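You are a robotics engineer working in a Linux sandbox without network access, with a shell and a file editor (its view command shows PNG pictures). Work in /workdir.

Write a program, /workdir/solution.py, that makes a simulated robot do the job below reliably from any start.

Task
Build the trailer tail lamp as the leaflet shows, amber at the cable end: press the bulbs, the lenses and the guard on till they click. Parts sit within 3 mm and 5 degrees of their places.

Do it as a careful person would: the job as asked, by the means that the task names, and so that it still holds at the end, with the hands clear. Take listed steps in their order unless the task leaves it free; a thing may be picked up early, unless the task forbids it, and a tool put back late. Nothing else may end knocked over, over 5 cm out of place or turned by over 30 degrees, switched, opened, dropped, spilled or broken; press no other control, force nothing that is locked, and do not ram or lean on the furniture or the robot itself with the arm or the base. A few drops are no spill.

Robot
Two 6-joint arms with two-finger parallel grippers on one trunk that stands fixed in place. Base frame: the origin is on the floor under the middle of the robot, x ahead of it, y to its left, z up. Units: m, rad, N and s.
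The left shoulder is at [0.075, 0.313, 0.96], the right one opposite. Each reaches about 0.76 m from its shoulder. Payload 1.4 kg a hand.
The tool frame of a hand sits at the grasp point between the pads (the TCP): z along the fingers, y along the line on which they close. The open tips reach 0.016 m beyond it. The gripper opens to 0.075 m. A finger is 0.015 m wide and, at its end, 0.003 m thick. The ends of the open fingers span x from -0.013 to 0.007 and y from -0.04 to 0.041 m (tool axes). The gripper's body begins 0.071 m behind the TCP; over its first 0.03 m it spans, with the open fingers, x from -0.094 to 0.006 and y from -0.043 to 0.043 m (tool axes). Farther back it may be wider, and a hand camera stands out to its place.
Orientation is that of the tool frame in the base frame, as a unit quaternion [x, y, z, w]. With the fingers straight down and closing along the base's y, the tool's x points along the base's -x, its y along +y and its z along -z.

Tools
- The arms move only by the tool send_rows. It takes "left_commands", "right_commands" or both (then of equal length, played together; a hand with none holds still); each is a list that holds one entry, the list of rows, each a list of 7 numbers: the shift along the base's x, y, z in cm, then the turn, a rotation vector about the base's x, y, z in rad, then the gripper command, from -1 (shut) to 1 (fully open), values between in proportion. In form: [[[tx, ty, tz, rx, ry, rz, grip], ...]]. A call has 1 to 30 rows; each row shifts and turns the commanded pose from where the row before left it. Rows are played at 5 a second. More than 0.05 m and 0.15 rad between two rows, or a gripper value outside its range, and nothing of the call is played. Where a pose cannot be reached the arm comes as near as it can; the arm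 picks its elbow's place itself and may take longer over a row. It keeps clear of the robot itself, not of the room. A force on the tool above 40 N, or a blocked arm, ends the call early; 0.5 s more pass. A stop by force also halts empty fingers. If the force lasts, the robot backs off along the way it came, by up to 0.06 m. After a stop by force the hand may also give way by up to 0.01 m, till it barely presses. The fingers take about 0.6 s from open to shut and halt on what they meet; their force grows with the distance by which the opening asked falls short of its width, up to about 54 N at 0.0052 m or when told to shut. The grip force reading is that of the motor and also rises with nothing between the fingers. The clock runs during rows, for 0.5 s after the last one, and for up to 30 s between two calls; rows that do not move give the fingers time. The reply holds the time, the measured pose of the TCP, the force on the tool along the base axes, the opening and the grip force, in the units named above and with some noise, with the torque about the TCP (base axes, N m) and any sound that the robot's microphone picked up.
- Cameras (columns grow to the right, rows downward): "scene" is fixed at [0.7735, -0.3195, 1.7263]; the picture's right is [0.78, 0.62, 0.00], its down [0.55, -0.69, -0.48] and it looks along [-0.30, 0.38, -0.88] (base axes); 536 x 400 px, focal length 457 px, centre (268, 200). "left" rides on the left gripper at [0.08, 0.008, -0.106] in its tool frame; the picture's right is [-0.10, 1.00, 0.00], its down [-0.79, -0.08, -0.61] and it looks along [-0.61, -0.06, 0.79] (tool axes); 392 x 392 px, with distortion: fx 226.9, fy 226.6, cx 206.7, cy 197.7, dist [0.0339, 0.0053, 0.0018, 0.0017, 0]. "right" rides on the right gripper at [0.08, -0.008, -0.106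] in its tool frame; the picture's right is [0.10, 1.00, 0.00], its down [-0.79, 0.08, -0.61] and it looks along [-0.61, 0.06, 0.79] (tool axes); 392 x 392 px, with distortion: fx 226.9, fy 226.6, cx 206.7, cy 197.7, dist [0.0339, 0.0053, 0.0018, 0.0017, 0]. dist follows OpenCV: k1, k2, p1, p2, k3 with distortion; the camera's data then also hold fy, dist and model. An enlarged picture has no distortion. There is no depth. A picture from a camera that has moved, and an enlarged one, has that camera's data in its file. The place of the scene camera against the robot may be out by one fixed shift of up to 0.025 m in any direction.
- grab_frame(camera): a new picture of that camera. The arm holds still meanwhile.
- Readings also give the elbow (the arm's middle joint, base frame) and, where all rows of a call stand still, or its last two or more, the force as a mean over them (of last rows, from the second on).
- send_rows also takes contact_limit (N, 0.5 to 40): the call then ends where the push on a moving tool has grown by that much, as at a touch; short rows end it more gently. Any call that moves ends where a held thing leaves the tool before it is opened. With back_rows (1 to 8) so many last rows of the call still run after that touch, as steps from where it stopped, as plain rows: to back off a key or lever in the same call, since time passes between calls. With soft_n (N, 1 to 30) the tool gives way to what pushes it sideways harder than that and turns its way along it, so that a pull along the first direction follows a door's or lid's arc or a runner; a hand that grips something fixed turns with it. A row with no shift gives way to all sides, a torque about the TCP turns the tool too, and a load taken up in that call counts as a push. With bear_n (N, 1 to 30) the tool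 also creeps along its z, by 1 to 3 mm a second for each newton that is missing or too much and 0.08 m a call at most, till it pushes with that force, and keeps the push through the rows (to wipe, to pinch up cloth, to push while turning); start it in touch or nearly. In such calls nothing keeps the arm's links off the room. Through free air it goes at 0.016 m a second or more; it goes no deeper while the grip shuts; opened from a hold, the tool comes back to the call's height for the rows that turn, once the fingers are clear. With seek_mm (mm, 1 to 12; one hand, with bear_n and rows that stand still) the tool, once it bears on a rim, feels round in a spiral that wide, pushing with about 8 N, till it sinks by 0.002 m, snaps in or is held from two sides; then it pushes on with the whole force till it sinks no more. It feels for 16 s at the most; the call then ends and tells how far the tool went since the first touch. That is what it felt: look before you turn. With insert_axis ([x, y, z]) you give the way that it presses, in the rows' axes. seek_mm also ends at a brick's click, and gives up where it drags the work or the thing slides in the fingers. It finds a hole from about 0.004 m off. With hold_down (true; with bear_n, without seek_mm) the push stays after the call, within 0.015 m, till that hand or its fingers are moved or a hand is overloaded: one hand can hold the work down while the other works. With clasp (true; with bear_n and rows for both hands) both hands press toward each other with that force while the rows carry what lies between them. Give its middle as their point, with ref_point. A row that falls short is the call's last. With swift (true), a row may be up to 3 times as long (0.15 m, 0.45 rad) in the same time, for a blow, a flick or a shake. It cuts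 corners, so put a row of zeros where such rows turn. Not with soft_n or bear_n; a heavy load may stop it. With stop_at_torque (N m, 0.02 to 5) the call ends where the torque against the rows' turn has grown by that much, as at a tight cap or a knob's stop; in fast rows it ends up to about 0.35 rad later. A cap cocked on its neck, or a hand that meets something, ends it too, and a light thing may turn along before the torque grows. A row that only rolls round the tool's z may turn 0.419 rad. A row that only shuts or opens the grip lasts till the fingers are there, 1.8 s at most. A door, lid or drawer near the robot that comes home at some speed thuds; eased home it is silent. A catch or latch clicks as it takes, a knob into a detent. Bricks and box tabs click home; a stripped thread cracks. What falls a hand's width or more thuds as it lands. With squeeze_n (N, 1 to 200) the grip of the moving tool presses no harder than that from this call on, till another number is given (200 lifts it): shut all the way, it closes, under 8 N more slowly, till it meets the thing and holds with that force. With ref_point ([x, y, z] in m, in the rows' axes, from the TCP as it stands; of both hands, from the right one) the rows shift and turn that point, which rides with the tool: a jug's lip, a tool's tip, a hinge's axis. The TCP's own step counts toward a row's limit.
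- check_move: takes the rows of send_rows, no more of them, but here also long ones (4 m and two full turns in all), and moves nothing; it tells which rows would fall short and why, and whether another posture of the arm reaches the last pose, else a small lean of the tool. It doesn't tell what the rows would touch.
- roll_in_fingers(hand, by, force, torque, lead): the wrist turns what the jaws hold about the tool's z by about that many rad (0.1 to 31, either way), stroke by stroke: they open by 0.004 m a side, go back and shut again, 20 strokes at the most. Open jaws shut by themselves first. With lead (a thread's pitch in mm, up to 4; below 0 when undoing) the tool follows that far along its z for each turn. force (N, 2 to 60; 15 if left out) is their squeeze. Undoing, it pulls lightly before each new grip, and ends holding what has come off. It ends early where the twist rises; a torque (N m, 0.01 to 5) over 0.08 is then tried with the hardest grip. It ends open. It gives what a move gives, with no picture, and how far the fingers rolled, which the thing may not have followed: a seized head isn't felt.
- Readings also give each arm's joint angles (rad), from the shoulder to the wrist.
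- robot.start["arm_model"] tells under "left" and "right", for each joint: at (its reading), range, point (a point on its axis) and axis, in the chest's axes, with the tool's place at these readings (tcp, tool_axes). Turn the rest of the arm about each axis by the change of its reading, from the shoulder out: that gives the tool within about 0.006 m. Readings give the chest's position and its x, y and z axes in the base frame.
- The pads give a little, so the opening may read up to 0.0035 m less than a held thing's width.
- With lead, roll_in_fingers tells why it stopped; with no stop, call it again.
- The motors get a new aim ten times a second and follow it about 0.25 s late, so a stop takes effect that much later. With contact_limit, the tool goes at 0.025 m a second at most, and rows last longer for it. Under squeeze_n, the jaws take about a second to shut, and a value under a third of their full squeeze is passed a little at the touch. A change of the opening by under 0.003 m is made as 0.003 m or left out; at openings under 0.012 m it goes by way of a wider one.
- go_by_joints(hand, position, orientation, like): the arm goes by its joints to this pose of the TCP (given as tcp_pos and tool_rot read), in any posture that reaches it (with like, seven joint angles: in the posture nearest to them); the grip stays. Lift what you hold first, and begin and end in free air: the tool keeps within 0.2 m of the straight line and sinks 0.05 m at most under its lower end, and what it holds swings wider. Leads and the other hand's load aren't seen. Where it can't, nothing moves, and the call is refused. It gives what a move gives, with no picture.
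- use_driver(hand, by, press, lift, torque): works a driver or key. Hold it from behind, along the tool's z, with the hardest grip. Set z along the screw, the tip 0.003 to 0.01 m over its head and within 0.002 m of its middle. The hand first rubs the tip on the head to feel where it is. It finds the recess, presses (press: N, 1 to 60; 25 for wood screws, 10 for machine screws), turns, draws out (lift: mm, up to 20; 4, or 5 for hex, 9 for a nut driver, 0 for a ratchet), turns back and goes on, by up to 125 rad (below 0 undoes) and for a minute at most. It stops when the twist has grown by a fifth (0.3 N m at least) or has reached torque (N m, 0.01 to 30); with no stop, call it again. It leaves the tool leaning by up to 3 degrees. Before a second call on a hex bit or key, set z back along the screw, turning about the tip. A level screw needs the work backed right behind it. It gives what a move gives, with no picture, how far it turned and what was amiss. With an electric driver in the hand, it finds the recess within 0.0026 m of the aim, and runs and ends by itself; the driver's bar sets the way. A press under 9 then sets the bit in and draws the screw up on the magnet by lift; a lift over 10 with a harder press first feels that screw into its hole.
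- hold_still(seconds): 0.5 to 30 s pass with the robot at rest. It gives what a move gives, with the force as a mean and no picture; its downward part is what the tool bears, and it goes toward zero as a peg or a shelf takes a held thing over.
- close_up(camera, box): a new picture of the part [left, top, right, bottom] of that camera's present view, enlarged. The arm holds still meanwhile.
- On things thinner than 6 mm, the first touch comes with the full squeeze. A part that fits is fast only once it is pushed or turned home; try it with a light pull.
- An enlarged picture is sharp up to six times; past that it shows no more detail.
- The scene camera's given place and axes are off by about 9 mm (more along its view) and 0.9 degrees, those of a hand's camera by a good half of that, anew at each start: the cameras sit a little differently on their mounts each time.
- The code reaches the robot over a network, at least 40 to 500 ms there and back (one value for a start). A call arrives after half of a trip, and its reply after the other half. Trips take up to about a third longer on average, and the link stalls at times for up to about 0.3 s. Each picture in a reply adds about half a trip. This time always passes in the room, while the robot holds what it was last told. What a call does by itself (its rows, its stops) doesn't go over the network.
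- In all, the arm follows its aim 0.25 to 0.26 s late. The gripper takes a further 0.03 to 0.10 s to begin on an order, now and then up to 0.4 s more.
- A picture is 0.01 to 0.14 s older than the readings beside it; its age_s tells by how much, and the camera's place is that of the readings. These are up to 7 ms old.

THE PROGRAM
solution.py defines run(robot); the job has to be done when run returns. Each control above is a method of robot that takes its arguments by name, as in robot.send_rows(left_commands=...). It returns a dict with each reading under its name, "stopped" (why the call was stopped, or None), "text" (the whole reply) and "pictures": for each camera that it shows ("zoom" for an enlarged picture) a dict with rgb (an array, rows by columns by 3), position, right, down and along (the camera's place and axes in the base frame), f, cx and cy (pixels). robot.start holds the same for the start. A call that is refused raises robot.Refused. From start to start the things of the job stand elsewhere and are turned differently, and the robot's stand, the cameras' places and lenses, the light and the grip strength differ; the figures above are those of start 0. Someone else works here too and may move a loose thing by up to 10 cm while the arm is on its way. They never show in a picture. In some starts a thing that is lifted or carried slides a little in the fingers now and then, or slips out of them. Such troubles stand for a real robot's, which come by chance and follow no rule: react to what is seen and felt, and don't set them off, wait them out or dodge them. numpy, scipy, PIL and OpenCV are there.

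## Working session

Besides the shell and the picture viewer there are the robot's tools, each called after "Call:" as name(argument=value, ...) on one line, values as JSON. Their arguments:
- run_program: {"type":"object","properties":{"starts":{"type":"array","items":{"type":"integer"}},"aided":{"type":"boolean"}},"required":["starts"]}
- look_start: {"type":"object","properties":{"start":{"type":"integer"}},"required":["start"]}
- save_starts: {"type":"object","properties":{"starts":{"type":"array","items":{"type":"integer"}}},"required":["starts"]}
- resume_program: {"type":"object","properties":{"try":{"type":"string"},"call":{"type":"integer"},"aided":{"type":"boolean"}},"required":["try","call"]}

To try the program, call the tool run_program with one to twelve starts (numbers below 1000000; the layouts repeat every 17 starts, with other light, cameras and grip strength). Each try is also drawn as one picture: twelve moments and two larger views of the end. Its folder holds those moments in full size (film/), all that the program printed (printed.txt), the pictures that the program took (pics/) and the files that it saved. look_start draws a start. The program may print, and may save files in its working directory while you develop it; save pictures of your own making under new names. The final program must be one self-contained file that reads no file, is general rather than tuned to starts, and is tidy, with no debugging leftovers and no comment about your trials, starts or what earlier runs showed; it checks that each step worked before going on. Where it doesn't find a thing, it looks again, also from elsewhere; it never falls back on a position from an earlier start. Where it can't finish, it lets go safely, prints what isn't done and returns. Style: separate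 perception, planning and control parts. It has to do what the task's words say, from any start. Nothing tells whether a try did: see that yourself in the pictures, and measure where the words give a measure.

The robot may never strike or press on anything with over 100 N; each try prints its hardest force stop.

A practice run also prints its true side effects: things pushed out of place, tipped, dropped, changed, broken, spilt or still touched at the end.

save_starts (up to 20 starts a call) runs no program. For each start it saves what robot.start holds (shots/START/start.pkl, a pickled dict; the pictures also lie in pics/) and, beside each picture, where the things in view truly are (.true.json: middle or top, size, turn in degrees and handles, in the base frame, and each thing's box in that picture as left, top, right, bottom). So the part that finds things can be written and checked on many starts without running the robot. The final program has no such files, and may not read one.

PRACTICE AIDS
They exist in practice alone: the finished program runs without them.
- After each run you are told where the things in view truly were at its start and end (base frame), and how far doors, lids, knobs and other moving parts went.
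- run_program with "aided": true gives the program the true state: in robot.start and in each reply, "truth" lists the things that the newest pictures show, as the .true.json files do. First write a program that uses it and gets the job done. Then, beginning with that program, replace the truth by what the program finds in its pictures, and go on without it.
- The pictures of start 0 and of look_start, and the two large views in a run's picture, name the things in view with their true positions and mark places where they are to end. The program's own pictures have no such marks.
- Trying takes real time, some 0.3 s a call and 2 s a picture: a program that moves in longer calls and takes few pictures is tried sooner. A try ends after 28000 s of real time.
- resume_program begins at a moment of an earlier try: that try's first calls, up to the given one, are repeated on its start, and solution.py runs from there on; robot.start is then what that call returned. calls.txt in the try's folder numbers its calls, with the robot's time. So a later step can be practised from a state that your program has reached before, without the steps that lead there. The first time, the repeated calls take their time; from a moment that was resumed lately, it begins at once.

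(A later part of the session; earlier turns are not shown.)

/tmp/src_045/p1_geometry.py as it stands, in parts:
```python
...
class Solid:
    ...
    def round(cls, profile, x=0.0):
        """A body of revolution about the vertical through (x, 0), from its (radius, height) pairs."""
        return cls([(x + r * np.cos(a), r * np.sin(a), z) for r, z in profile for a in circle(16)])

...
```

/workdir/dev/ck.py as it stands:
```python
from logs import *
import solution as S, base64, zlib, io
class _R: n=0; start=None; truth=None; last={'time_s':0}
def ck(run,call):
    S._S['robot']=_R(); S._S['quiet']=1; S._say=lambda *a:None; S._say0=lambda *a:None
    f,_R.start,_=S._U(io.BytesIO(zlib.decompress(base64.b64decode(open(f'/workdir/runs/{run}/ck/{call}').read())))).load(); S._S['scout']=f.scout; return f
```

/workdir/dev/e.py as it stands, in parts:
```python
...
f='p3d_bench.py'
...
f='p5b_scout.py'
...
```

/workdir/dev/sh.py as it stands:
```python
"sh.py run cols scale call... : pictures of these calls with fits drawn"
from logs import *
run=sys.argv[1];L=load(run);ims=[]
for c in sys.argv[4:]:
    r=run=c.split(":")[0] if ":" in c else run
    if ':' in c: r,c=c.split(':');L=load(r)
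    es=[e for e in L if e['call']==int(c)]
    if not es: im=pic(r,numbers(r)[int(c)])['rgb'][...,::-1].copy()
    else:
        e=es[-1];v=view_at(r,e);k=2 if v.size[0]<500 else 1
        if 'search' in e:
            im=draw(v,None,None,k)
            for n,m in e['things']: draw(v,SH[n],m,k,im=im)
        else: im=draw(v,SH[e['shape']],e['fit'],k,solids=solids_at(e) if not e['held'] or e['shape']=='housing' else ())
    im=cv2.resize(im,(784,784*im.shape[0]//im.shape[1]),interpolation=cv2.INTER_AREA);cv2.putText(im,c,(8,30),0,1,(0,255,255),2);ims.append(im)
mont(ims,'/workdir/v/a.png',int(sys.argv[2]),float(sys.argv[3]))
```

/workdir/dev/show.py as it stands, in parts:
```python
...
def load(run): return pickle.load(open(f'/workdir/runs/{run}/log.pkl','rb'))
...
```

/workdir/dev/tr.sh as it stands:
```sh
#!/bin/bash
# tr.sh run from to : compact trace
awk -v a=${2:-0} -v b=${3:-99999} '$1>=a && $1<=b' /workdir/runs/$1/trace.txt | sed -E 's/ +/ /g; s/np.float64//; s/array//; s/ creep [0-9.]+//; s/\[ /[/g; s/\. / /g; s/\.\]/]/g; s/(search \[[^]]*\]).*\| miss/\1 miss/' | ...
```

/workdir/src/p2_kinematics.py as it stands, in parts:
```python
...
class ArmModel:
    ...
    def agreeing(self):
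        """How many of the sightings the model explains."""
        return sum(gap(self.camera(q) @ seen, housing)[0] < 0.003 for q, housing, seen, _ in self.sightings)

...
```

View /workdir/v/a.png

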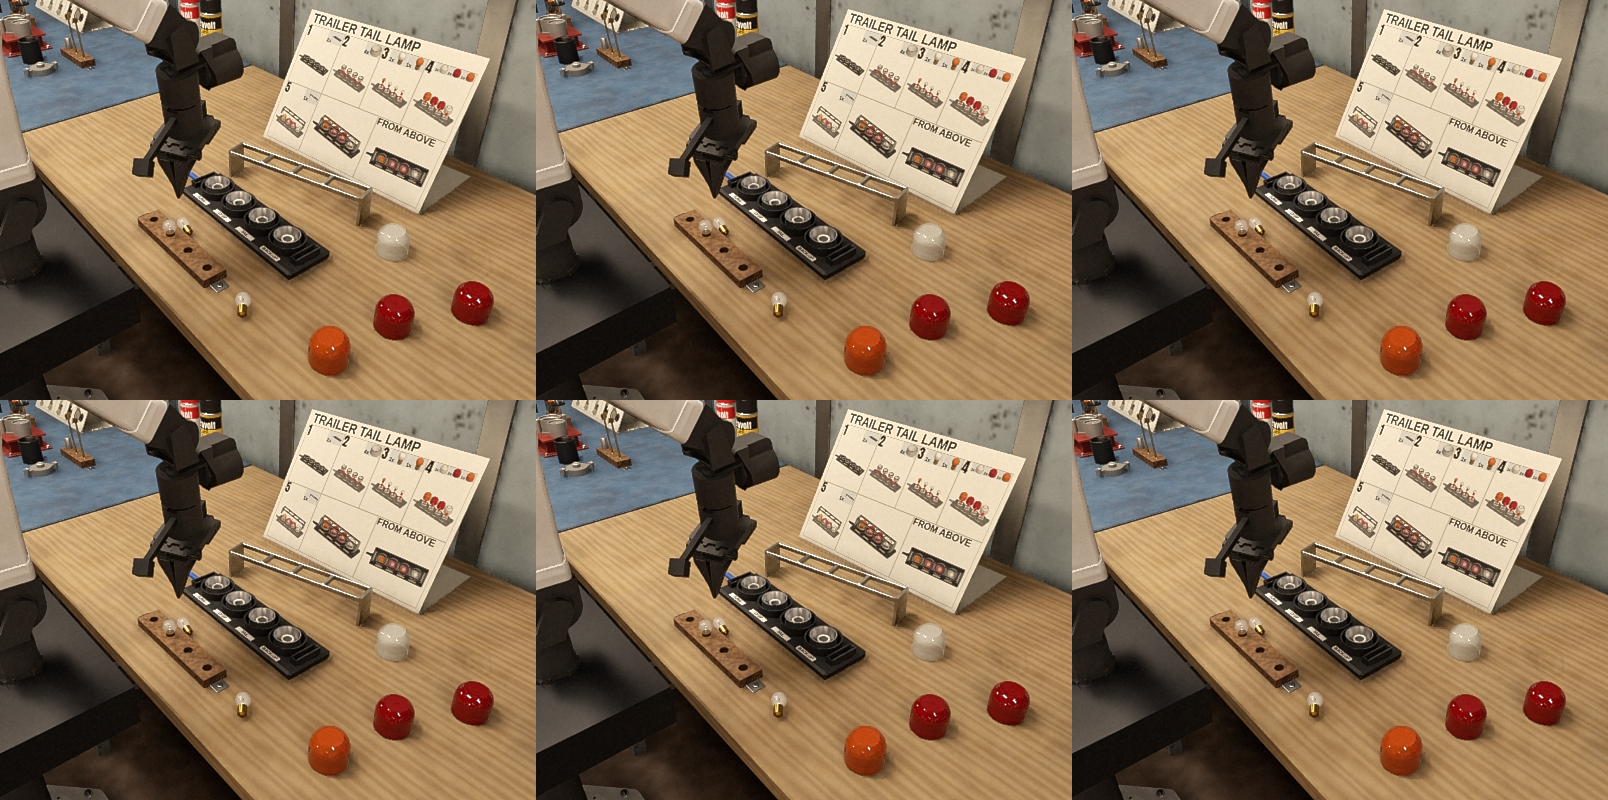

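```bash
cd /workdir && W=150 dev/tr.sh 046_start104 695 775 | grep -v "scene guard"
```

```text
 697 miss 3.2/-0.1 1.3/-1.1 0.4/-0.2 |
 697 fit lens sup 0.89 q 0.84 [-0.1 0.1 1.6] [-2 -8 10]
 700 miss v 2.1/-4.7 2.1/-4.7
 700 shut 55.2
 702 fit lens sup 0.91 q 0.85 [-0.1 0.2 -1.9] [-31 -8 10]
 702 in hand [0.5 -0.4 1.9 0.9 35.4 7.8]
 702 PUT left cost 1.0 tilt 50 az -14 at [548 -66 765] w 56
 705 fit housing sup 0.70 q 0.13 [1.5 -2.3 -1.3] [13 14 4]
 706 fit lens sup 0.96 q 0.85 [0 0.5 0 ] [1 -1 -2]
 706 in hand [0.5 -0.4 1.9 0.9 35.4 7.8]
 712 miss 1.1/4.0 0.9/-0.3 0.7/-0.2 0.6/-2.8 0.8/-0.1 |
 712 fit lens sup 0.96 q 0.83 [-0.1 0.5 0.1] [-4 -15 -5]
 712 in hand [0.5 -0.4 1.9 0.9 35.4 7.8]
 714 miss v 10.5/17.8 10.5/17.8
 714 !!! SETBACK the lens did not go into its seat
 714 PUT left cost 1.8 tilt 50 az -4 at [550 -68 765] w 56
 717 fit housing sup 0.78 q 0.14 [-0 0.5 -1.8] [10 12 2]
 718 fit lens sup 0.85 q 0.81 [-0.5 0.6 -2.2] [3 -12 -5]
 718 in hand [-1.8 -0.5 1.3 -0.3 47.5 1.6]
 721 miss 1.2/6.9 0.3/-0.8 |
 721 fit lens sup 0.94 q 0.81 [-0.2 0.4 0 ] [-1 -2 -4]
 721 in hand [-1.8 -0.5 1.3 -0.3 47.5 1.6]
 723 miss v 8.6/17.9 8.6/17.9
 723 !!! SETBACK the lens did not go into its seat
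 723 PUT left cost 2.4 tilt 50 az -9 at [550 -68 765] w 56
 726 fit housing sup 0.71 q 0.15 [0.4 -0.3 -2.4] [9 -2 -0]
 727 fit lens sup 0.89 q 0.79 [-0 0.4 0.1] [-3 2 -1]
 727 in hand [-1.8 -0.5 1.4 -3.1 46.2 3.9]
 731 miss 5.7/16.5 1.5/-0.1 0.5/-0.4 |
 731 fit lens sup 0.90 q 0.81 [-0.2 0.5 0 ] [4 -2 -4]
 731 in hand [-1.8 -0.5 1.4 -3.1 46.2 3.9]
 733 miss v 4.3/14.7(-2,2,6N) 4.3/14.7(-2,2,6N)
 733 !!! SETBACK the lens did not go into its seat
 733 PUT left cost 3.5 tilt 50 az 0 at [550 -68 765] w 56
 736 fit housing sup 0.69 q 0.13 [-1.5 1 -1 ] [14 11 1]
 737 fit lens sup 0.85 q 0.81 [-1.6 0.3 0 ] [-5 90 -6]
 737 in hand [-0.8 -0.6 0.6 -10.3 -44 5 ]
 743 miss 1.4/4.6 0.8/0.5 1.2/-0.3 0.7/0.2 0.6/-1.1 |
 743 fit lens sup 0.91 q 0.81 [-0.8 0.6 -0.2] [8 7 -2]
 743 in hand [-0.8 -0.6 0.6 -10.3 -44 5 ]
 745 miss v 3.9/15.1 3.9/15.1
 745 !!! SETBACK the lens did not go into its seat
 745 PUT left cost 4.5 tilt 50 az -9 at [549 -67 765] w 56
 745 ASIDE left cost 0.0 tilt 50 az 40 at [360 288 740] w 56
 749 fit lens sup 0.91 q 0.83 [-1.6 -0.7 -0.2] [-43 61 -5]
 749 in hand [-0.4 -0.5 0.1 -10.7 -118.4 -2.3]
 757 miss 0.7/1.8 | v 1.5/3.3 3.5/3.3(-0,0,6N) 5.1/3.4(-1,-1,8N) 7.1/3.0(-4,-1,9N) 7.5/3.5
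 757 FETCH right cost 1.0 tilt 50 az 55 at [360 288 740] w 56
 764 fit lens sup 0.83 q 0.83 [7.1 3 2.8] [4 -0 -25]
 764 FETCH right cost 1.2 tilt 50 az 53 at [367 290 740] w 56
 768 fit lens sup 0.82 q 0.83 [-0.3 -0.5 3.1] [4 -1 8]
 771 miss 0.5/4.1 0.3/-2.6 |
 771 fit lens sup 0.88 q 0.86 [0.3 0.8 2.9] [0 2 21]
 774 miss v 2.1/-5.3(-3,-6,3N) 2.1/-5.3(-3,-6,3N)
 774 shut 55.2
```

```bash
cd /workdir && W=150 dev/tr.sh 046_start105 540 600 | grep -v "scene guard"; cat src/p3c_parts.py | sed -n 1,78p
```

```text
 543 miss 1.2/3.2 2.0/-2.0 1.1/-0.1 2.3/-1.4 0.6/-0.9 |
 543 fit lens sup 0.54 q 0.75 [1.3 -1.1 0.7] [2 12 22]
 543 fit lens sup 0.56 q 0.75 [-8.4 5.3 0.6] [2 12 5]
 543 fit lens sup 0.56 q 0.75 [-3.5 2 0.6] [2 12 19]
 543 fit lens sup 0.58 q 0.77 [5.5 -4 0.9] [6 16 -76]
 543 fit lens sup 0.58 q 0.77 [10.4 -7.3 1 ] [7 15 18]
 547 miss 1.1/1.2 2.2/-2.8 0.7/1.9 |
 547 fit lens sup 0.64 q 0.79 [-0.6 0.6 1.4] [-1 -3 5]
 547 fit lens sup 0.64 q 0.68 [-2.1 1.2 0.6] [0 -8 28]
 547 fit lens sup 0.61 q 0.78 [-5.7 3.9 1.4] [-0 -2 -40]
 547 fit lens sup 0.67 q 0.81 [4.4 -2.4 1.4] [0 -2 -24]
 547 fit lens sup 0.66 q 0.80 [9.4 -5.7 1.4] [0 -4 18]
 551 miss v 1.1/2.2 0.7/-3.1 0.7/-3.1
 551 shut 55.1
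 553 fit lens sup 0.85 q 0.89 [0.1 0.6 1.1] [-6 -17 -4]
 553 in hand [3.3 -0.4 2.2 -2.6 16.9 -9.9]
 553 PUT right cost 1.0 tilt 56 az 41 at [404 -397 765] w 56
 556 fit housing sup 0.62 q 0.41 [-2.9 -0.6 1.4] [-8 -2 -8]
 557 fit lens sup 0.75 q 0.84 [0.3 0.2 0.2] [2 -17 0]
 557 fit lens sup 0.79 q 0.87 [0.4 0.3 0.3] [2 -18 -2]
 557 in hand [3.3 -0.4 2.2 -2.6 16.9 -9.9]
 559 miss 0.7/1.8 |
 559 fit lens sup 0.74 q 0.81 [-0 -0 -0.1] [-16 -2 -0]
 559 fit lens sup 0.75 q 0.82 [-0.1 -0.1 -0.2] [-18 -1 -5]
 559 in hand [3.3 -0.4 2.2 -2.6 16.9 -9.9]
 561 miss v 3.2/5.5 3.2/5.5
 561 !!! SETBACK the lens did not go into its seat
 561 PUT right cost 1.3 tilt 56 az 65 at [401 -398 765] w 56
 564 fit housing sup 0.70 q 0.42 [1.5 -3.3 3.1] [-9 -19 2]
 565 fit lens sup 0.69 q 0.80 [-0.1 0.5 0.4] [18 8 2]
 565 fit lens sup 0.72 q 0.82 [-0 0.9 0.5] [25 4 -6]
 565 in hand [3.6 0.1 2.4 7.4 30.1 -21.6]
 569 miss 1.7/1.1 1.8/1.8 0.6/-0.2 |
 569 fit lens sup 0.78 q 0.82 [-0.4 -0.4 -0.4] [-25 -0 -1]
 569 fit lens sup 0.78 q 0.82 [-0.5 -0.6 -0.5] [-27 -0 -5]
 569 in hand [3.6 0.1 2.4 7.4 30.1 -21.6]
 571 miss v 5.0/12.5 5.0/12.5
 571 !!! SETBACK the lens did not go into its seat
 571 PUT right cost 2.5 tilt 56 az -64 at [403 -401 765] w 56
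 575 fit housing sup 0.69 q 0.22 [-1.2 8.9 3.7] [13 -11 8]
 576 fit lens sup 0.70 q 0.82 [0.2 0.4 0.3] [-16 0 -4]
 576 fit lens sup 0.66 q 0.80 [0.3 0.1 0.4] [-23 -1 -11]
 576 in hand [3.4 -0.5 3 0.7 44.4 -17.2]
 579 miss 1.4/-0.2 0.2/1.1 |
 579 fit lens sup 0.80 q 0.85 [-0.1 0 -0.3] [12 11 3]
 579 in hand [3.4 -0.5 3 0.7 44.4 -17.2]
 581 miss v 8.4/13.5(-1,2,6N) 8.4/13.5(-1,2,6N)
 581 !!! SETBACK the lens did not go into its seat
 581 PUT right cost 1.9 tilt 56 az 71 at [402 -392 765] w 56
 585 fit housing sup 0.76 q 0.47 [1.2 -4.8 0.4] [-1 5 -4]
 586 fit lens sup 0.78 q 0.83 [-0.3 0.6 -0.1] [7 6 5]
 586 fit lens sup 0.73 q 0.79 [-0.2 0.8 -0.1] [7 7 12]
 586 in hand [3.5 -0.2 2.6 9.5 49.3 -21.5]
 593 miss 0.7/3.4 1.1/-1.5 1.2/0.8 1.3/0.3 1.2/-0.9 0.4/-1.1 |
 593 fit lens sup 0.81 q 0.82 [-0.3 -0.5 -0.7] [-41 1 0]
 593 in hand [3.5 -0.2 2.6 9.5 49.3 -21.5]
 595 miss v 1.3/0.4 1.3/0.4
 595 fit lens sup 0.82 q 0.49 [-0.2 -0.4 -0.5] [-27 -3 -1]
 595 in hand [3.5 -0.2 2.6 9.5 49.3 -21.5]
 598 miss 1.3/0.4 2.1/0.6 2.1/0.6
 598 PRESS right cost 0.1 tilt 8 az -89 at [403 -397 762] w 0

def lying(height, tilt, count):
    """The poses of a round part on its side, with its origin at this height."""
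    return pose(rot_z(circle(count)) @ rot_y(-tilt), UP * height)


def upside_down(height):
    return pose(rot_y(np.pi), [UP * height])


class Reflector(Shape):
    """Its origin is in the middle of its foot."""
    name, middle, size = "reflector", (0, 0, 0.011), 0.026
    RADIUS, HEIGHT = 0.023, 0.022
    least_quality = 0.5
    solids = [Solid.round([(RADIUS, 0), (RADIUS, HEIGHT)])]
    plans = [Rim(0.022, HEIGHT), Plan.spot(RADIUS, 0.016, METAL)]
    falls = (upside_down(HEIGHT), lying(RADIUS, np.pi / 2, 24))

    def outline(self, eye):
        hole, rim, foot = ring(0.0114, 0.001, 24), ring(self.RADIUS, self.HEIGHT, 48), ring(self.RADIUS, 0, 32)
        sides = silhouette([(self.RADIUS, 0), (self.RADIUS, self.HEIGHT)], eye, 0.002)
        sides = sides[(np.abs(sides[:, 5]) > 0.9) & (abs(unit(eye)[2]) < 0.55)]
        if eye[2] < 0:
            return np.r_[foot, hole, facing(rim, eye), sides]
        if eye[2] < self.HEIGHT + 0.003:
            return np.r_[facing(foot, eye), facing(rim, eye), sides]
        through = hole[:, :3] + (eye - hole[:, :3]) * self.HEIGHT / eye[2]
        return np.r_[rim, ring(0.0211, self.HEIGHT, 48), facing(foot, eye), hole[np.hypot(*through.T[:2]) < 0.02], sides]


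class Lens(Shape):
    """Its origin is in the middle of its foot."""
    name, middle, size = "lens", (0, 0, 0.023), 0.036
    RADIUS, HEIGHT = 0.028, 0.046
    PROFILE = [(0.028, 0), (0.028, 0.0296), (0.0269, 0.0344), (0.0238, 0.0402), (0.0179, 0.046)]
    contrast = 0.015
    solids = [Solid.round(PROFILE)]
    plans = [Plan.spot(0.03, 0.024, colour) for colour in (ORANGE, PAPER)]
    falls = (upside_down(HEIGHT), lying(RADIUS, np.pi / 2, 24))

    def outline(self, eye):
        end = ring(*self.PROFILE[-1], 32) if eye[2] > self.HEIGHT else facing(ring(*self.PROFILE[0], 32), eye)
        return np.r_[silhouette(self.PROFILE, eye, 0.002), end]

    def edge_doubt(self, points):
        return 0.0003


class Bulb(Shape):
    """Its origin is in the middle of its globe; z runs from the cap to the crown."""
    name, middle, size = "bulb", (0, 0, 0), 0.029
    RADIUS, FOOT, NECK, LEAN = 0.012, -0.028, -0.0108, np.radians(79)
    CAP = [(0.0035, FOOT), (0.00725, -0.0249), (0.00725, NECK)]
    GLOBE = [(0.00725, NECK), (0.0114, -0.0032), (0.012, 0.001), (0.0112, 0.0063), (0.008, 0.0103), (0.004, 0.012)]
    height_doubt, least_quality, feet = 0.0005, 0.62, ((0, 0, FOOT),)
    solids = [Solid.round(CAP), Solid.round(GLOBE)]
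    plans = [Plan.spot(0.012, 0.021, colour) for colour in (ORANGE, PAPER)]
    rests = (pose(at=UP * (Block.HOLE_FLOOR - FOOT)), *lying(RADIUS, LEAN, 24))
    falls = (lying(RADIUS, np.radians(112), 24), lying(RADIUS, np.radians(135), 24))    # with the cap up on an edge
    # How it may sit in a well, in the frame of its seat: upright, leaning in the socket's mouth, or lying across it.
    in_well = (pose(at=[UP * 0.0025]), *(pose(rot_z(circle(16))) @ pose(rot_y(np.radians(lean)), (out, 0, 0.003))
                                         for lean, out in ((20, 0.007), (35, 0.012), (65, 0.013))))

    def outline(self, eye):
        """The cap is also seen through the glass."""
        globe, collar = silhouette(self.GLOBE, eye, 0.001), facing(ring(*self.CAP[-1], 32), eye, 0.3)
        return np.r_[unhidden(globe[globe[:, 2] > self.NECK + 0.001], self.solids[:1], eye),
                     silhouette(self.CAP, eye, 0.0008), unhidden(collar, self.solids[1:], eye)]

    def edge_doubt(self, points):
        return 0.0004 * (points[:, 2] > self.NECK + 0.0005)


class Guard(Shape):
    """Its origin is on the bench under its middle; x runs along it."""
    name, middle, size = "guard", (0, 0, 0.057), 0.16
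    HEIGHT, UNDERSIDE, END, CHAMFER = 0.062, 0.0522, 0.146, 0.0008
```

```bash
cd /workdir && awk '$1>=440' runs/046_start107/trace.txt | grep -E "scene guard|search|FETCH|PUT|PRESS|LAY|===|!!!|TEXT" | sed -E 's/ +/ /g; s/(len|ref|blo|bul|lea)[a-z]?[01]\.[0-9]+\([-0-9,]+\) //g' | cut -c1-220; W=220 dev/tr.sh 046_start107 616 630;  W=320 dev/tr.sh 046_start107 666 672
```

```text
 445 !!! LOST guard [ 600.7 -184.2 740. ]
 445 search [ 601. -184. 797.] gua0.79(600,-184) | miss ['bulbclear'] cpu 9
 460 PRESS right cost 0.1 tilt 8 az -90 at [ 451. -361. 786.] w 0
 474 TEXT ['heard: snap']
 476 === FIT lens amber -0.102 t=1038
 476 FETCH right cost 0.1 tilt 0 az 47 at [ 390. -606. 740.] w 56
 489 PUT right cost 0.0 tilt 0 az -80 at [ 454. -157. 765.] w 56
 492 scene guard 0.79 [-1. -1.2 0.6]
 502 PRESS right cost 0.1 tilt 8 az -80 at [ 454. -156. 762.] w 0
 504 scene guard 0.74 [-0.9 -1.1 0.6]
 518 TEXT ['heard: snap']
 520 === FIT lens red -0.034 t=1127
 520 FETCH right cost 0.1 tilt 0 az 53 at [ 427. -491. 740.] w 56
 532 PUT right cost 0.0 tilt 0 az -90 at [ 453. -225. 765.] w 56
 535 scene guard 0.76 [-0.7 -1.1 0.3]
 545 PRESS right cost 0.1 tilt 8 az -90 at [ 453. -224. 762.] w 0
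 547 scene guard 0.76 [-1.5 -2.3 0.4]
 559 TEXT ['heard: snap']
 561 === FIT lens red 0.034 t=1209
 561 FETCH right cost 0.1 tilt 0 az -96 at [ 529. -478. 740.] w 56
 563 scene guard 0.54 [-2.7 -2.7 2.9]
 574 !!! LOST guard [ 600.8 -184.2 740. ]
 574 search [ 601. -184. 797.] gua0.79(600,-184) | miss [] cpu 3
 577 FETCH right cost 0.1 tilt 0 az -101 at [ 542. -476. 740.] w 56
 579 scene guard 0.55 [-1.7 -1.8 2. ]
 590 !!! LOST guard [ 600.6 -184.4 740. ]
 590 search [ 601. -184. 797.] gua0.80(600,-184) | miss [] cpu 3
 599 FETCH right cost 0.1 tilt 0 az -93 at [ 534. -479. 740.] w 56
 601 scene guard 0.53 [-2.5 -2.8 3.4]
 612 !!! LOST guard [ 600.4 -184.5 740. ]
 612 search [ 600. -184. 797.] gua0.79(600,-184) | miss [] cpu 3
 615 FETCH right cost 0.1 tilt 0 az 55 at [ 546. -474. 740.] w 56
 618 scene guard 0.78 [-0.2 -1.2 0.1]
 630 !!! SETBACK the right hand does not come to rest where it should
 630 FETCH right cost 0.1 tilt 0 az -123 at [ 545. -472. 740.] w 56
 633 scene guard 0.53 [-3. -1.8 3.1]
 644 !!! LOST guard [ 600.4 -184.5 740. ]
 644 search [ 600. -184. 797.] gua0.79(600,-184) | miss [] cpu 2
 653 FETCH right cost 0.1 tilt 0 az -88 at [ 528. -482. 740.] w 56
 655 scene guard 0.56 [-3. -3.1 3.8]
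 666 !!! LOST guard [ 600.5 -184.4 740. ]
 666 search [ 600. -184. 797.] gua0.79(600,-184) | miss [] cpu 3
 669 FETCH right cost 0.1 tilt 0 az -123 at [ 548. -474. 740.] w 56
 670 TEXT ["right hand out of reach, approached as far as the arm can: row 2 (row 2: the arm can't take that pose from this posture; short by 0.008 m and 0.0 rad)"]
 670 !!! SETBACK the right arm was stopped: out of reach
 670 FETCH right cost 0.3 tilt 0 az -88 at [ 548. -474. 740.] w 56
 685 FETCH right cost 0.1 tilt 0 az -86 at [ 534. -480. 740.] w 56
 701 PUT right cost 0.0 tilt 0 az -90 at [ 453. -293. 765.] w 56
 715 PRESS right cost 0.1 tilt 8 az -90 at [ 452. -293. 762.] w 0
 728 TEXT ['heard: snap']
 730 === FIT lens clear 0.102 t=1529
 730 FETCH right cost 1.2 tilt 42 az -63 at [ 651. -505. 740.] w 56
 733 FETCH right cost 1.2 tilt 42 az 10 at [ 662. -503. 740.] w 56
 739 FETCH right cost 1.2 tilt 42 az -59 at [ 656. -505. 740.] w 56
 742 FETCH right cost 1.2 tilt 42 az 11 at [ 662. -503. 740.] w 56
 757 PUT right cost 1.0 tilt 42 az -65 at [ 452. -361. 765.] w 56
 769 PRESS right cost 0.1 tilt 8 az -90 at [ 451. -361. 762.] w 0
 782 TEXT ['heard: snap']
 784 === FIT guard 0.0 t=1646
 784 FETCH right cost 0.1 tilt 20 az -22 at [ 600. -184. 740.] w 6
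 805 PUT right cost 0.0 tilt 20 az 0 at [ 453. -259. 761.] w 6
 825 PRESS right cost 0.1 tilt 8 az 0 at [ 453. -259. 758.] w 0
 839 TEXT ['heard: snap']
 618 scene guard 0.78 [-0.2 -1.2 0.1]
 620 fit lens sup 0.74 q 0.85 [-0.7 1.5 3.8] [-2 -11 18]
 630 miss 20.3/21.9 3.9/4.3 4.7/3.5 3.8/2.9 3.8/3.0 4.3/4.2 4.6/2.6 3.3/1.7 4.4/3.5 6.3/4.9
 630 !!! SETBACK the right hand does not come to rest where it should
 630 FETCH right cost 0.1 tilt 0 az -123 at [545 -472 740] w 56
 666 !!! LOST guard [600.5 -184.4 740 ]
 666 search [600 -184 797] miss [] cpu 3
 669 fit lens sup 0.56 q 0.75 [19 4 -0.8] [-14 -1 30]
 669 fit lens sup 0.54 q 0.74 [21.5 15.3 -1.9] [-6 0 37]
 669 fit lens sup 0.47 q 0.70 [18.7 9.3 -2.9] [1 2 -13]
 669 fit lens sup 0.73 q 0.84 [18.4 1.9 4.2] [-6 -13 -1]
 669 fit lens sup 0.53 q 0.73 [16.9 -6.7 0.8] [-18 9 -8]
 669 FETCH right cost 0.1 tilt 0 az -123 at [548 -474 740] w 56
 670 TEXT ["right hand out of reach, approached as far as the arm can: row 2 (row 2: the arm can't take that pose from this posture; short by 0.008 m and 0.0 rad)"]
 670 !!! SETBACK the right arm was stopped: out of reach
 670 FETCH right cost 0.3 tilt 0 az -88 at [548 -474 740] w 56
```

```bash
cd /workdir && cat src/p2_kinematics.py; cd dev; python - <<'EOF'
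from logs import *
L=load('046_start107')
print(L[5].keys())
np.set_printoptions(precision=3,suppress=True,linewidth=200)
for e in L:
    if 560<e['call']<700 and e.get('shape')=='lens': print(e['call'],e['q'],e['fit'][:3,3],e['eye'][:3,3], round(e.get('support',0),2))
EOF
```

```text
# ======================================================================================================
# Kinematics: the arm as it is read, and the arm as the pictures show it to be
# ======================================================================================================

SIDES = ("left", "right")
ARM_FOOT = {"left": np.array([0.06, 0.3, 0.96]), "right": np.array([0.06, -0.3, 0.96])}
SHOULDER, UPPER_ARM, FOREARM, WRIST, ELBOW_BEND = 0.02, 0.264, 0.25224, 0.074, 0.2402
TOOL = np.array([0.044, 0.0, 0.1663])
# Joints: azimuth, shoulder, elbow, wrist pitch, wrist yaw, roll.
JOINT_LOW = np.array([-2.0, -1.536, ELBOW_BEND + 0.1, -1.536, -1.536, -2.059])
JOINT_HIGH = np.array([2.0, 2.059, 3.054, 1.536, 1.536, 2.059])
FULL_OPENING, NO_LOAD = 0.075, np.zeros((0, 3))
PARKED = {side: np.array([1.8 * np.sign(foot[1]), -0.1, 1.7, 1.3, 0, 0]) for side, foot in ARM_FOOT.items()}


def hand_rot(azimuth, tilt):
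    """The fingers lean by tilt towards azimuth and close across it; the camera looks that way too."""
    return rot_z(azimuth) @ rot_y(np.pi - tilt)


def link_pitches(q):
    return np.cumsum(q[..., 1:4], -1) - (0, ELBOW_BEND, 0)


def skeleton(side, q):
    """A point on each joint's axis, the axes, and the pose of the TCP."""
    plane, pitch = rot_z(q[..., 0]), link_pitches(q)
    steps = np.zeros((*q.shape, 3))
    steps[..., 1, 0] = SHOULDER
    steps[..., 2:5, ::2] = np.stack([np.sin(pitch), np.cos(pitch)], -1) * [[UPPER_ARM], [FOREARM], [WRIST]]
    points = ARM_FOOT[side] + np.cumsum(steps, -2) @ plane.swapaxes(-1, -2)
    wrist = plane @ rot_y(pitch[..., 2])
    hand = wrist @ rot_x(q[..., 4]) @ rot_z(q[..., 5])
    axes = np.stack([plane[..., 2], *[plane[..., 1]] * 3, wrist[..., 0], hand[..., 2]], -2)
    return points, axes, pose(hand, points[..., 5, :] + hand @ TOOL)


def forward(side, q):
    return skeleton(side, q)[2]


def backward(side, m):
    """The joint angles for a pose of the TCP; not numbers if it is too far."""
    w = apply(m, -TOOL) - ARM_FOOT[side]
    azimuth = heading(w)
    r = rot_z(-azimuth) @ m[..., :3, :3]
    pitch = np.arctan2(r[..., 0, 2], r[..., 2, 2]) % (2 * np.pi)
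    x, z = np.hypot(w[..., 0], w[..., 1]) - SHOULDER - WRIST * np.sin(pitch), w[..., 2] - WRIST * np.cos(pitch)
    cosine = (x * x + z * z - UPPER_ARM ** 2 - FOREARM ** 2) / (2 * UPPER_ARM * FOREARM)
    bend = np.arccos(np.where(np.abs(cosine) <= 1, cosine, np.nan))
    shoulder = np.arctan2(x, z) - np.arctan2(FOREARM * np.sin(bend), UPPER_ARM + FOREARM * np.cos(bend))
    elbow = bend + ELBOW_BEND
    return np.stack([azimuth, shoulder, elbow, pitch - shoulder - elbow,
                     -np.arcsin(np.clip(r[..., 1, 2], -1, 1)), np.arctan2(r[..., 1, 0], r[..., 1, 1])], -1)


def joint_room(q):
    """How far the joints are from their nearest end."""
    return np.nan_to_num(np.minimum(q - JOINT_LOW, JOINT_HIGH - q).min(-1), nan=-1.0)


class ArmModel:
    """Maps joint readings to true poses; it learns from pictures of the housing."""

    # Expected sizes of: joint zeros (6), sag (3), the foot's pose (6), the camera's mount (6).
    SPREAD = np.r_[0.004, 0.015, 0.015, 0.05, 0.015, 0.06, [0.008] * 3,
                   [0.03] * 3, 0.012, 0.015, 0.03, [0.004] * 3, [0.006] * 3]
    # The shares of the upper arm, the forearm and the hand in the weight about each joint.
    LEVERS = np.array([[0, 0.5, 0, 0, 0, 0], [0, 0.4, 0.75, 0, 0, 0], [0, 0.1, 0.25, 1, 0, 0]])

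    def __init__(self, side, mount):
        self.side, self.given_mount = side, mount
        self.forget()

    def forget(self, other=None):
        """Starts afresh; with the trunk's place as the other arm's model has it, if that is given."""
        self.sightings, self.ready, x = [], False, np.zeros(len(self.SPREAD))
        if other:
            x[9:15] = untwist(pose(at=-ARM_FOOT[self.side]) @ other.foot @ pose(at=ARM_FOOT[self.side]))
        self.adopt(x)

    def adopt(self, x):
        self.x = x
        self.foot = pose(at=ARM_FOOT[self.side]) @ twist(x[9:15]) @ pose(at=-ARM_FOOT[self.side])
        self.mount = self.given_mount @ twist(x[15:21])

    def offsets(self, q):
        return self.x[:6] + np.sin(link_pitches(q)) @ self.LEVERS * np.r_[0, self.x[6:9], 0, 0]

    def tcp(self, q):
        return self.foot @ forward(self.side, q + self.offsets(q))

    def camera(self, q):
        return self.tcp(q) @ self.mount

    def joints(self, m):
        """The readings at which the TCP truly has this pose."""
        q = backward(self.side, inverse(self.foot) @ m)
        return q - self.offsets(q - self.x[:6])

    def learn(self, q, housing, seen, covariance):
        """Takes in that at readings q the housing had the pose seen in the camera's frame."""
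        tcp = apply(inverse(self.camera(q) @ seen), self.tcp(q)[:3, 3])
        lever = np.eye(6)
        lever[:3, 3:] = np.cross(np.eye(3), tcp)
        unmodelled = lever @ np.diag([0.0005] * 3 + [0.002] * 3) ** 2 @ lever.T
        self.sightings.append((q, housing, seen, np.linalg.cholesky(np.linalg.inv(covariance + unmodelled)).T))
        self.adopt(least_squares(self.misfit, self.x, x_scale=self.SPREAD, max_nfev=8).x)

    def agreeing(self):
        """How many of the sightings the model explains."""
        return sum(gap(self.camera(q) @ seen, housing)[0] < 0.003 for q, housing, seen, _ in self.sightings)

    def misfit(self, x):
        self.adopt(x)
        q, housing, seen, weight = map(np.array, zip(*self.sightings))
        errors = turned(weight, untwist(inverse(self.camera(q) @ seen) @ housing))
        errors /= (1 + (errors ** 2).sum(1, keepdims=True) / 40) ** 0.25
        return np.r_[errors.ravel(), x / self.SPREAD]

dict_keys(['call', 'cam', 'eye', 'q', 'shape', 'starts', 'reach', 'spread', 'finest', 'favour', 'fit', 'support', 'quality', 'blinds', 'things', 'truth', 'held', 'tcp'])
577 [-0.518  1.08   0.757  1.201 -0.016  1.201] [ 0.542 -0.476  0.744] [ 0.554 -0.395  0.943] 0.94
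593 [-0.504  1.155  0.634  1.265 -0.011  1.304] [ 0.546 -0.474  0.744] [ 0.575 -0.394  0.937] 0.73
599 [-0.519  1.031  0.981  1.042 -0.035  1.326] [ 0.534 -0.479  0.742] [ 0.558 -0.39   0.914] 0.79
615 [-0.518  1.134  0.668  1.242 -0.017  1.148] [ 0.545 -0.475  0.74 ] [ 0.552 -0.398  0.94 ] 0.49
615 [-0.518  1.134  0.668  1.242 -0.017  1.148] [ 0.544 -0.476  0.742] [ 0.552 -0.398  0.94 ] 0.65
615 [-0.518  1.134  0.668  1.242 -0.017  1.148] [ 0.544 -0.475  0.741] [ 0.552 -0.398  0.94 ] 0.57
615 [-0.518  1.134  0.668  1.242 -0.017  1.148] [ 0.545 -0.474  0.745] [ 0.552 -0.398  0.94 ] 0.92
615 [-0.518  1.134  0.668  1.242 -0.017  1.148] [ 0.545 -0.474  0.745] [ 0.552 -0.398  0.94 ] 0.82
620 [-0.344  1.103  0.761  1.212 -0.027 -1.279] [ 0.545 -0.472  0.744] [ 0.513 -0.549  0.936] 0.74
647 [-0.503  1.044  0.848  1.162 -0.017  1.678] [ 0.538 -0.476  0.743] [ 0.607 -0.402  0.938] 0.89
653 [-0.534  0.93   1.159  0.96  -0.033  1.634] [ 0.528 -0.482  0.741] [ 0.576 -0.401  0.917] 0.84
669 [-0.527  1.159  0.602  1.278 -0.018  1.048] [ 0.547 -0.477  0.739] [ 0.542 -0.404  0.944] 0.56
669 [-0.527  1.159  0.602  1.278 -0.018  1.048] [ 0.548 -0.478  0.738] [ 0.542 -0.404  0.944] 0.54
669 [-0.527  1.159  0.602  1.278 -0.018  1.048] [ 0.546 -0.478  0.737] [ 0.542 -0.404  0.944] 0.47
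669 [-0.527  1.159  0.602  1.278 -0.018  1.048] [ 0.548 -0.474  0.744] [ 0.542 -0.404  0.944] 0.73
669 [-0.527  1.159  0.602  1.278 -0.018  1.048] [ 0.547 -0.476  0.741] [ 0.542 -0.404  0.944] 0.53
673 [-0.504  1.122  0.733  1.221 -0.024  1.072] [ 0.543 -0.476  0.744] [ 0.54  -0.389  0.932] 0.82
676 [-0.518  1.06   0.914  1.068 -0.037  1.083] [ 0.536 -0.478  0.742] [ 0.534 -0.391  0.915] 0.83
679 [-0.524  1.049  0.941  1.058 -0.026  1.055] [ 0.535 -0.479  0.741] [ 0.527 -0.393  0.913] 0.69
685 [-0.53   1.04   0.96   1.052 -0.028  1.105] [ 0.534 -0.48   0.741] [ 0.531 -0.394  0.913] 0.69
688 [-0.525  1.042  0.85   1.164 -0.025  1.018] [ 0.538 -0.478  0.742] [ 0.523 -0.394  0.94 ] 0.65
691 [-0.523  1.079  0.881  1.092 -0.032  0.989] [ 0.538 -0.477  0.74 ] [ 0.523 -0.395  0.915] 0.62
691 [-0.523  1.079  0.881  1.092 -0.032  0.989] [ 0.538 -0.477  0.74 ] [ 0.523 -0.395  0.915] 0.55
691 [-0.523  1.079  0.881  1.092 -0.032  0.989] [ 0.538 -0.477  0.74 ] [ 0.523 -0.395  0.915] 0.54
691 [-0.523  1.079  0.881  1.092 -0.032  0.989] [ 0.538 -0.477  0.743] [ 0.523 -0.395  0.915] 0.89
691 [-0.523  1.079  0.881  1.092 -0.032  0.989] [ 0.538 -0.477  0.743] [ 0.523 -0.395  0.915] 0.9
693 [-0.52   1.069  0.905  1.076 -0.036  0.974] [ 0.537 -0.479  0.74 ] [ 0.52  -0.393  0.914] 0.56
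693 [-0.52   1.069  0.905  1.076 -0.036  0.974] [ 0.537 -0.479  0.74 ] [ 0.52  -0.393  0.914] 0.51
693 [-0.52   1.069  0.905  1.076 -0.036  0.974] [ 0.537 -0.479  0.74 ] [ 0.52  -0.393  0.914] 0.58
693 [-0.52   1.069  0.905  1.076 -0.036  0.974] [ 0.537 -0.478  0.743] [ 0.52  -0.393  0.914] 0.85
693 [-0.52   1.069  0.905  1.076 -0.036  0.974] [ 0.537 -0.478  0.743] [ 0.52  -0.393  0.914] 0.88
696 [-0.52   1.063  0.911  1.072 -0.03   0.988] [ 0.536 -0.479  0.74 ] [ 0.521 -0.393  0.914] 0.56
696 [-0.52   1.063  0.911  1.072 -0.03   0.988] [ 0.536 -0.479  0.74 ] [ 0.521 -0.393  0.914] 0.54
696 [-0.52   1.063  0.911  1.072 -0.03   0.988] [ 0.536 -0.479  0.74 ] [ 0.521 -0.393  0.914] 0.54
696 [-0.52   1.063  0.911  1.072 -0.03   0.988] [ 0.536 -0.479  0.742] [ 0.521 -0.393  0.914] 0.82
696 [-0.52   1.063  0.911  1.072 -0.03   0.988] [ 0.536 -0.478  0.742] [ 0.521 -0.393  0.914] 0.85
```

```bash
cd /workdir/dev; ls ../runs/046_start107/ck | tr '\n' ' '; python - <<'EOF'
from ck import *
np.set_printoptions(precision=0,suppress=True,linewidth=200)
for d in sorted(glob.glob('/workdir/runs/04[456]*')):
    run=os.path.basename(d);c=sorted(os.listdir(d+'/ck'),key=int)[-1]
    try: f=ck(run,c)
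    except Exception as e: print(run,e);continue
    for s,a in f.scout.arms.items():
        m=a.model
        if m.ready: print(run[-8:],s[0],' '.join('%4.0f'%(1000*v) for v in m.x),'|',m.agreeing(),len(m.sightings),'chi %.0f'%((m.x/m.SPREAD)**2).sum())
EOF
```

```text
100 102 116 130 132 145 161 163 168 183 199 201 214 222 229 242 258 278 289 305 324 335 344 357 373 396 409 418 431 460 476 489 502 520 532 545 561 577 599 615 630 653 669 670 685 701 715 730 733 739 742 757 76 769 784 805 825 86 _start80 l    0   18   -5  -37   29  -41    7   -3   13  -41    2   -1   -2  -21   14   -0    1   11   -2    2    1 | 11 11 chi 22
_start80 r    0    4    1   13   -9   92    2   -1    2  -26   -6   -2   -5   -8    4    2   -0   -6   -1    5    5 | 11 11 chi 8
_start81 l    0   18    0   14    9   30    1   -2    2   23   21    4   13  -20   16   -2   -1  -12   -7   -0    1 | 11 11 chi 17
_start81 r    0    2    2  -79    3   32    5    3    3    8   19    4   -2   -5   19    0    2  -15    5   -1   -0 | 11 11 chi 20
_start82 l    0   18   -1  -65   11   11    1   -1    5   -2  -24    5   -2   -9    3    1   -2   12    3    0    0 | 10 11 chi 14
_start82 r   -0    6    2  -12  -33  -22    4    1    3   12  -29    2   -8  -11   -3   -3    2   -6    5   10    8 | 11 11 chi 16
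_start83 l   -0   -2    4  -15   11    8    6    1    5   14    0    0    7   -9   -2   -3    1   -1    3    6    6 | 11 11 chi 5
_start83 r    0   -4   11  -12   30  -32    8    1   -1    9    3   -7    3  -21    2    1    4  -13   -5    2    1 | 11 11 chi 21
_start84 l    0   15    1    8   20  -54    6   -5    9  -21   18   -1   -5  -14    4   -2    1   -8    1   -3   -2 | 10 11 chi 12
_start84 r    0    3    2   53   -5  -48    6   -3    6  -13   14   -2   -6  -10    0   -1   -2   -8   10    4    3 | 11 11 chi 12
_start85 l    0    4    1   49    2   37    4   -4    6  -25    7   -1   -3   -3    8    2    2   12   -0    2    2 | 11 11 chi 14
_start85 r    0    2    3    0   -1    5    4   -1    1  -30    4    1   -6   -6   12   -0   -1  -12    8   11    9 | 11 11 chi 18
_start86 l    0   23   -4  -11  -16   41    4   -2    1    5    5    5   10  -18    4    5    0    1   -3    0   -1 | 11 11 chi 8
_start86 r    0    9   10   79    6   91   -0   -2    5   32    5   -3   -2  -12   13   -2    1    3   -4   -3   -1 | 11 11 chi 9
_start87 l    0   12   -6  -53   -4   -1    8   -2   10  -12    2    3   -3   -7    0   -4   -2   -3    0    5    5 | 11 11 chi 8
_start87 r   -0   -1  -10   64  -37  -23   11   -2    8   10    1   -8   -3  -12  -17   -3   -3    2   -7   -8   -6 | 11 11 chi 18
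_start88 l    0   10    1   21  -29  -66    1   -1    2  -28   22    9   11   -8    8   -4    2   -4    1   -3   -2 | 11 11 chi 11
_start88 r    0    7    7    0  -29  -72    6    4    9  -22   23    1   -2  -15    8    3    5  -11   -3    2   -0 | 11 11 chi 21
_start89 l    0   16    3   20   16  -64    6   -1   -1    9   10    2    6  -16   16    1   -1    2   -3   -2   -3 | 11 11 chi 7
_start89 r    0    9    8  -31    2   28   11    1    7    6    6    0    2  -21   18    3    0   -4   -1   -1   -1 | 11 11 chi 8
_start90 l    0   18   -2   46   21   17    5   -1    2   14    0    5   10  -12   13    1    0   -2   -3    4    3 | 11 11 chi 8
_start90 r    0   12   15   72   38  -19    2    1    2   23    2   -4   -7  -24   18    0    1   -0    2    3    2 | 11 11 chi 15
_start91 l    0   10    4  -10  -24  -10    4   -1   -3    9   -7    5    4  -10    2   -1   -2    2   -2   -1   -1 | 11 11 chi 5
_start91 r    0   -0    5   45   -2   15    7   -1    9   25   -9   -2   -1   -8   13   -7    3   -9    5    2    4 | 11 11 chi 14
_start92 l    0   19    7   30   -9  -36    3   -3    2   14  -18    6    5  -16    9   -1   -2   -1   -6   -4   -3 | 11 11 chi 8
_start92 r    0   -7   12    1   18    4    2   -2    9   12  -19    1    0    2   16   -1    0    2   -0   -7   -5 | 11 11 chi 7
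_start93 l   -0    3   13  -57  -20   13    5    1    8    8    0    1    1  -17   -5    6   -2   -1   -3   -6   -6 | 11 11 chi 11
_start93 r   -0   12   -1   74   -1   34    1   -4    1   33   69    1   -2    1   -3    0    1   -3   -6    2    2 | 9 10 chi 12
_start94 l   -0    0   -1  -25   21  -19    3    2    5    9    0    1    6   -6   -1   -1   -2    6    5    4    3 | 11 11 chi 7
_start94 r   -0    3    1   13   -3   15    6   -3    3   13   -5    0   -6   -4   -3   -2   -2    8   -1   -7   -5 | 11 11 chi 8
_start95 l    0   11    0  -44  -12  -31    4   -0    1   -4   -8    4   11  -15   11   -4    2    1    0    4    4 | 11 11 chi 7
_start95 r    0   -2    7  -14   -9  -89   10    1    7   11   -5   -1   -1  -11   11   -5    0    3   -0   -7   -5 | 11 11 chi 10
_start96 l   -0   17    8   10    4   45   -0   -2   -0   25    8    3    4  -11   -3    2   -3   10    1   -2   -2 | 11 11 chi 11
_start96 r   -0    2    0  -31  -10  -23    2    3   10   11    9    2   -0   -2   -4    0    5    3   -6   -2   -2 | 11 11 chi 6
_start97 l    0   17   -7  -33   29  -34    9   -3   13   23   30   -2   -3  -22    7   -0    2   -0   -3   -0   -0 | 11 11 chi 14
_start97 r   -0    5   -2   14  -10   87    2   -1    3   33   22   -1   -7   -7   -4   -6    1   -7   -0   -7   -2 | 11 11 chi 13
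_start98 l   -0   15    1   13   11   24    2    2    4   16  -27    5   14  -17  -12    3    5   -1   -4   -2   -2 | 11 11 chi 9
_start98 r   -0   -2    9  -86    3   21    8    2    4  -17  -28    2   -3  -10   -7   -5    1    8    1   -2    1 | 11 11 chi 12
_start99 l    0   13   -3  -62   11   13    3   -0    7  -27  -17    5   -4   -5   10   -0    3    8    5    1    1 | 10 11 chi 11
_start99 r    0    7    3  -14  -33  -14    4    1    3   -9  -23    3   -8  -11    4   -3    2   -6   -2   -1   -0 | 11 11 chi 11
start100 l    0   -1    3  -14   11   12    6   -1    7  -20  -20   -1    7  -10   16    1    1  -11    8    0   -0 | 11 11 chi 14
start100 r    0   -1    7  -13   30  -28    6    3    2  -13  -18   -5    1  -19   23    2    9   -7    5    4    2 | 11 11 chi 17
start101 l    0   12    6    6   20  -58    8   -6    7   -4   24   -1   -7  -12   19   -2   -3   -3    8    0    0 | 11 11 chi 12
start101 r    0   -4    5   54   -4  -44    9   -3    5   13   20   -5   -4  -11   15   -0   -0    3    7   -4   -3 | 11 11 chi 8
start102 l   -0    7    1   48    4   22    3   -6    8   35  -22   -2    2   -8   -9   -5    3   -0    5    2    4 | 11 11 chi 9
start102 r   -0    8    4   -1   -0   25    3    1   -1   20  -24   -0   -1  -12   -6   -3   -4   -2    3   -6   -3 | 11 11 chi 6
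start103 l   -0   23   -4  -11  -19   44    5   -2    1   31   27    3    6  -20   -9    2   -5    1   -7    6    4 | 11 11 chi 13
start103 r   -0    8    6   83    6   98    2   -0    5   51   27   -3   -1  -11   -1    1   -1   -8    4    1    1 | 11 11 chi 15
start104 l   -0   11    2  -64   -3   -6    9    1    8  -18  -14    5   -4   -7   -8   -9   -1    0    7  -10   -4 | 10 11 chi 15
start104 r   -0    8   -1   57  -34  -19    5   -8    4   -2  -16   -4   -3   -9  -23   -3    2    9    3   -6   -4 | 10 11 chi 18
start105 l   -0    9    3   17  -29  -71    2   -0    4  -28   -9   11   11   -2   -6   -3   -1   -8    5   -1   -1 | 10 10 chi 14
start105 r   -0    5   12   -0  -29  -62    8    4   10  -31   -8   -3   -2  -24   -7   -0    1   -1    1    1    0 | 11 11 chi 12
start106 l    0   16    2   18   15  -54    5    0    1   -3   -6    4    7  -14    2   -0    0   -1   -1    3    2 | 11 11 chi 5
start106 r    0    8    9  -33    2   28   11    1    9  -14  -10    2    0  -18    3   -0    3   -4   -5    3    3 | 11 11 chi 9
start107 l    0   11  -10   65   18   15    4   -6    4   41   25   -0    9   -7    0   -5    1    4    7   -4   -1 | 10 11 chi 13
start107 r    0   14   15   71   37  -19    1    0    3   42   24   -3   -7  -20   14    2    1   -7   -4   -1   -2 | 11 11 chi 20
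start108 l   -0    9    5  -14  -30   -6    6   -1    2    8  -11    7    4   -6  -20    0    0    6   -1   -1   -1 | 11 11 chi 8
start108 r   -0    4   10   39   -2   26    4   -1    6   11  -12   -0    0   -8   -7   -2    3   -4   -4   -8   -5 | 11 11 chi 8
start110 l   -0    1   14  -59  -20   14    7    1    7    6  -15    1    1  -17   -1    2   -4   -1   -7   -2   -2 | 11 11 chi 10
start110 r    0    1   -6   88    2   41    7   -8    7   34  -14   -5   -1   -1    2   -1    4    8    1   -1   -0 | 10 11 chi 13
```

```bash
cd /workdir/dev; python sh.py 046_start107 3 0.5 577 593 599 653 669 655; cd ..; W=200 dev/tr.sh 046_start107 590 700 | grep miss
```

```text
 590 search [601 -184 797] miss [] cpu 3
 599 miss 18.4/21.3 1.4/0.2 1.0/0.2 1.5/1.3 0.8/-3.2 |
 612 search [600 -184 797] miss [] cpu 3
 630 miss 20.3/21.9 3.9/4.3 4.7/3.5 3.8/2.9 3.8/3.0 4.3/4.2 4.6/2.6 3.3/1.7 4.4/3.5 6.3/4.9
 644 search [600 -184 797] miss [] cpu 2
 653 miss 15.1/15.3 1.2/1.6 1.1/-1.6 1.3/1.6 0.2/0.6 |
 666 search [600 -184 797] miss [] cpu 3
 676 miss 3.5/11.4 0.4/-0.5 |
 679 miss 1.0/-0.7 0.4/-0.1 |
 685 miss 1.7/1.8 1.3/-2.3 1.0/-0.4 1.0/0.8 0.6/0.6 |
 691 miss 1.9/2.1 1.0/0.7 |
 693 miss 0.7/-1.2 |
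 696 miss 1.3/0.9 0.7/0.2 |
 699 miss v 1.5/-1.0 1.5/-1.0
```

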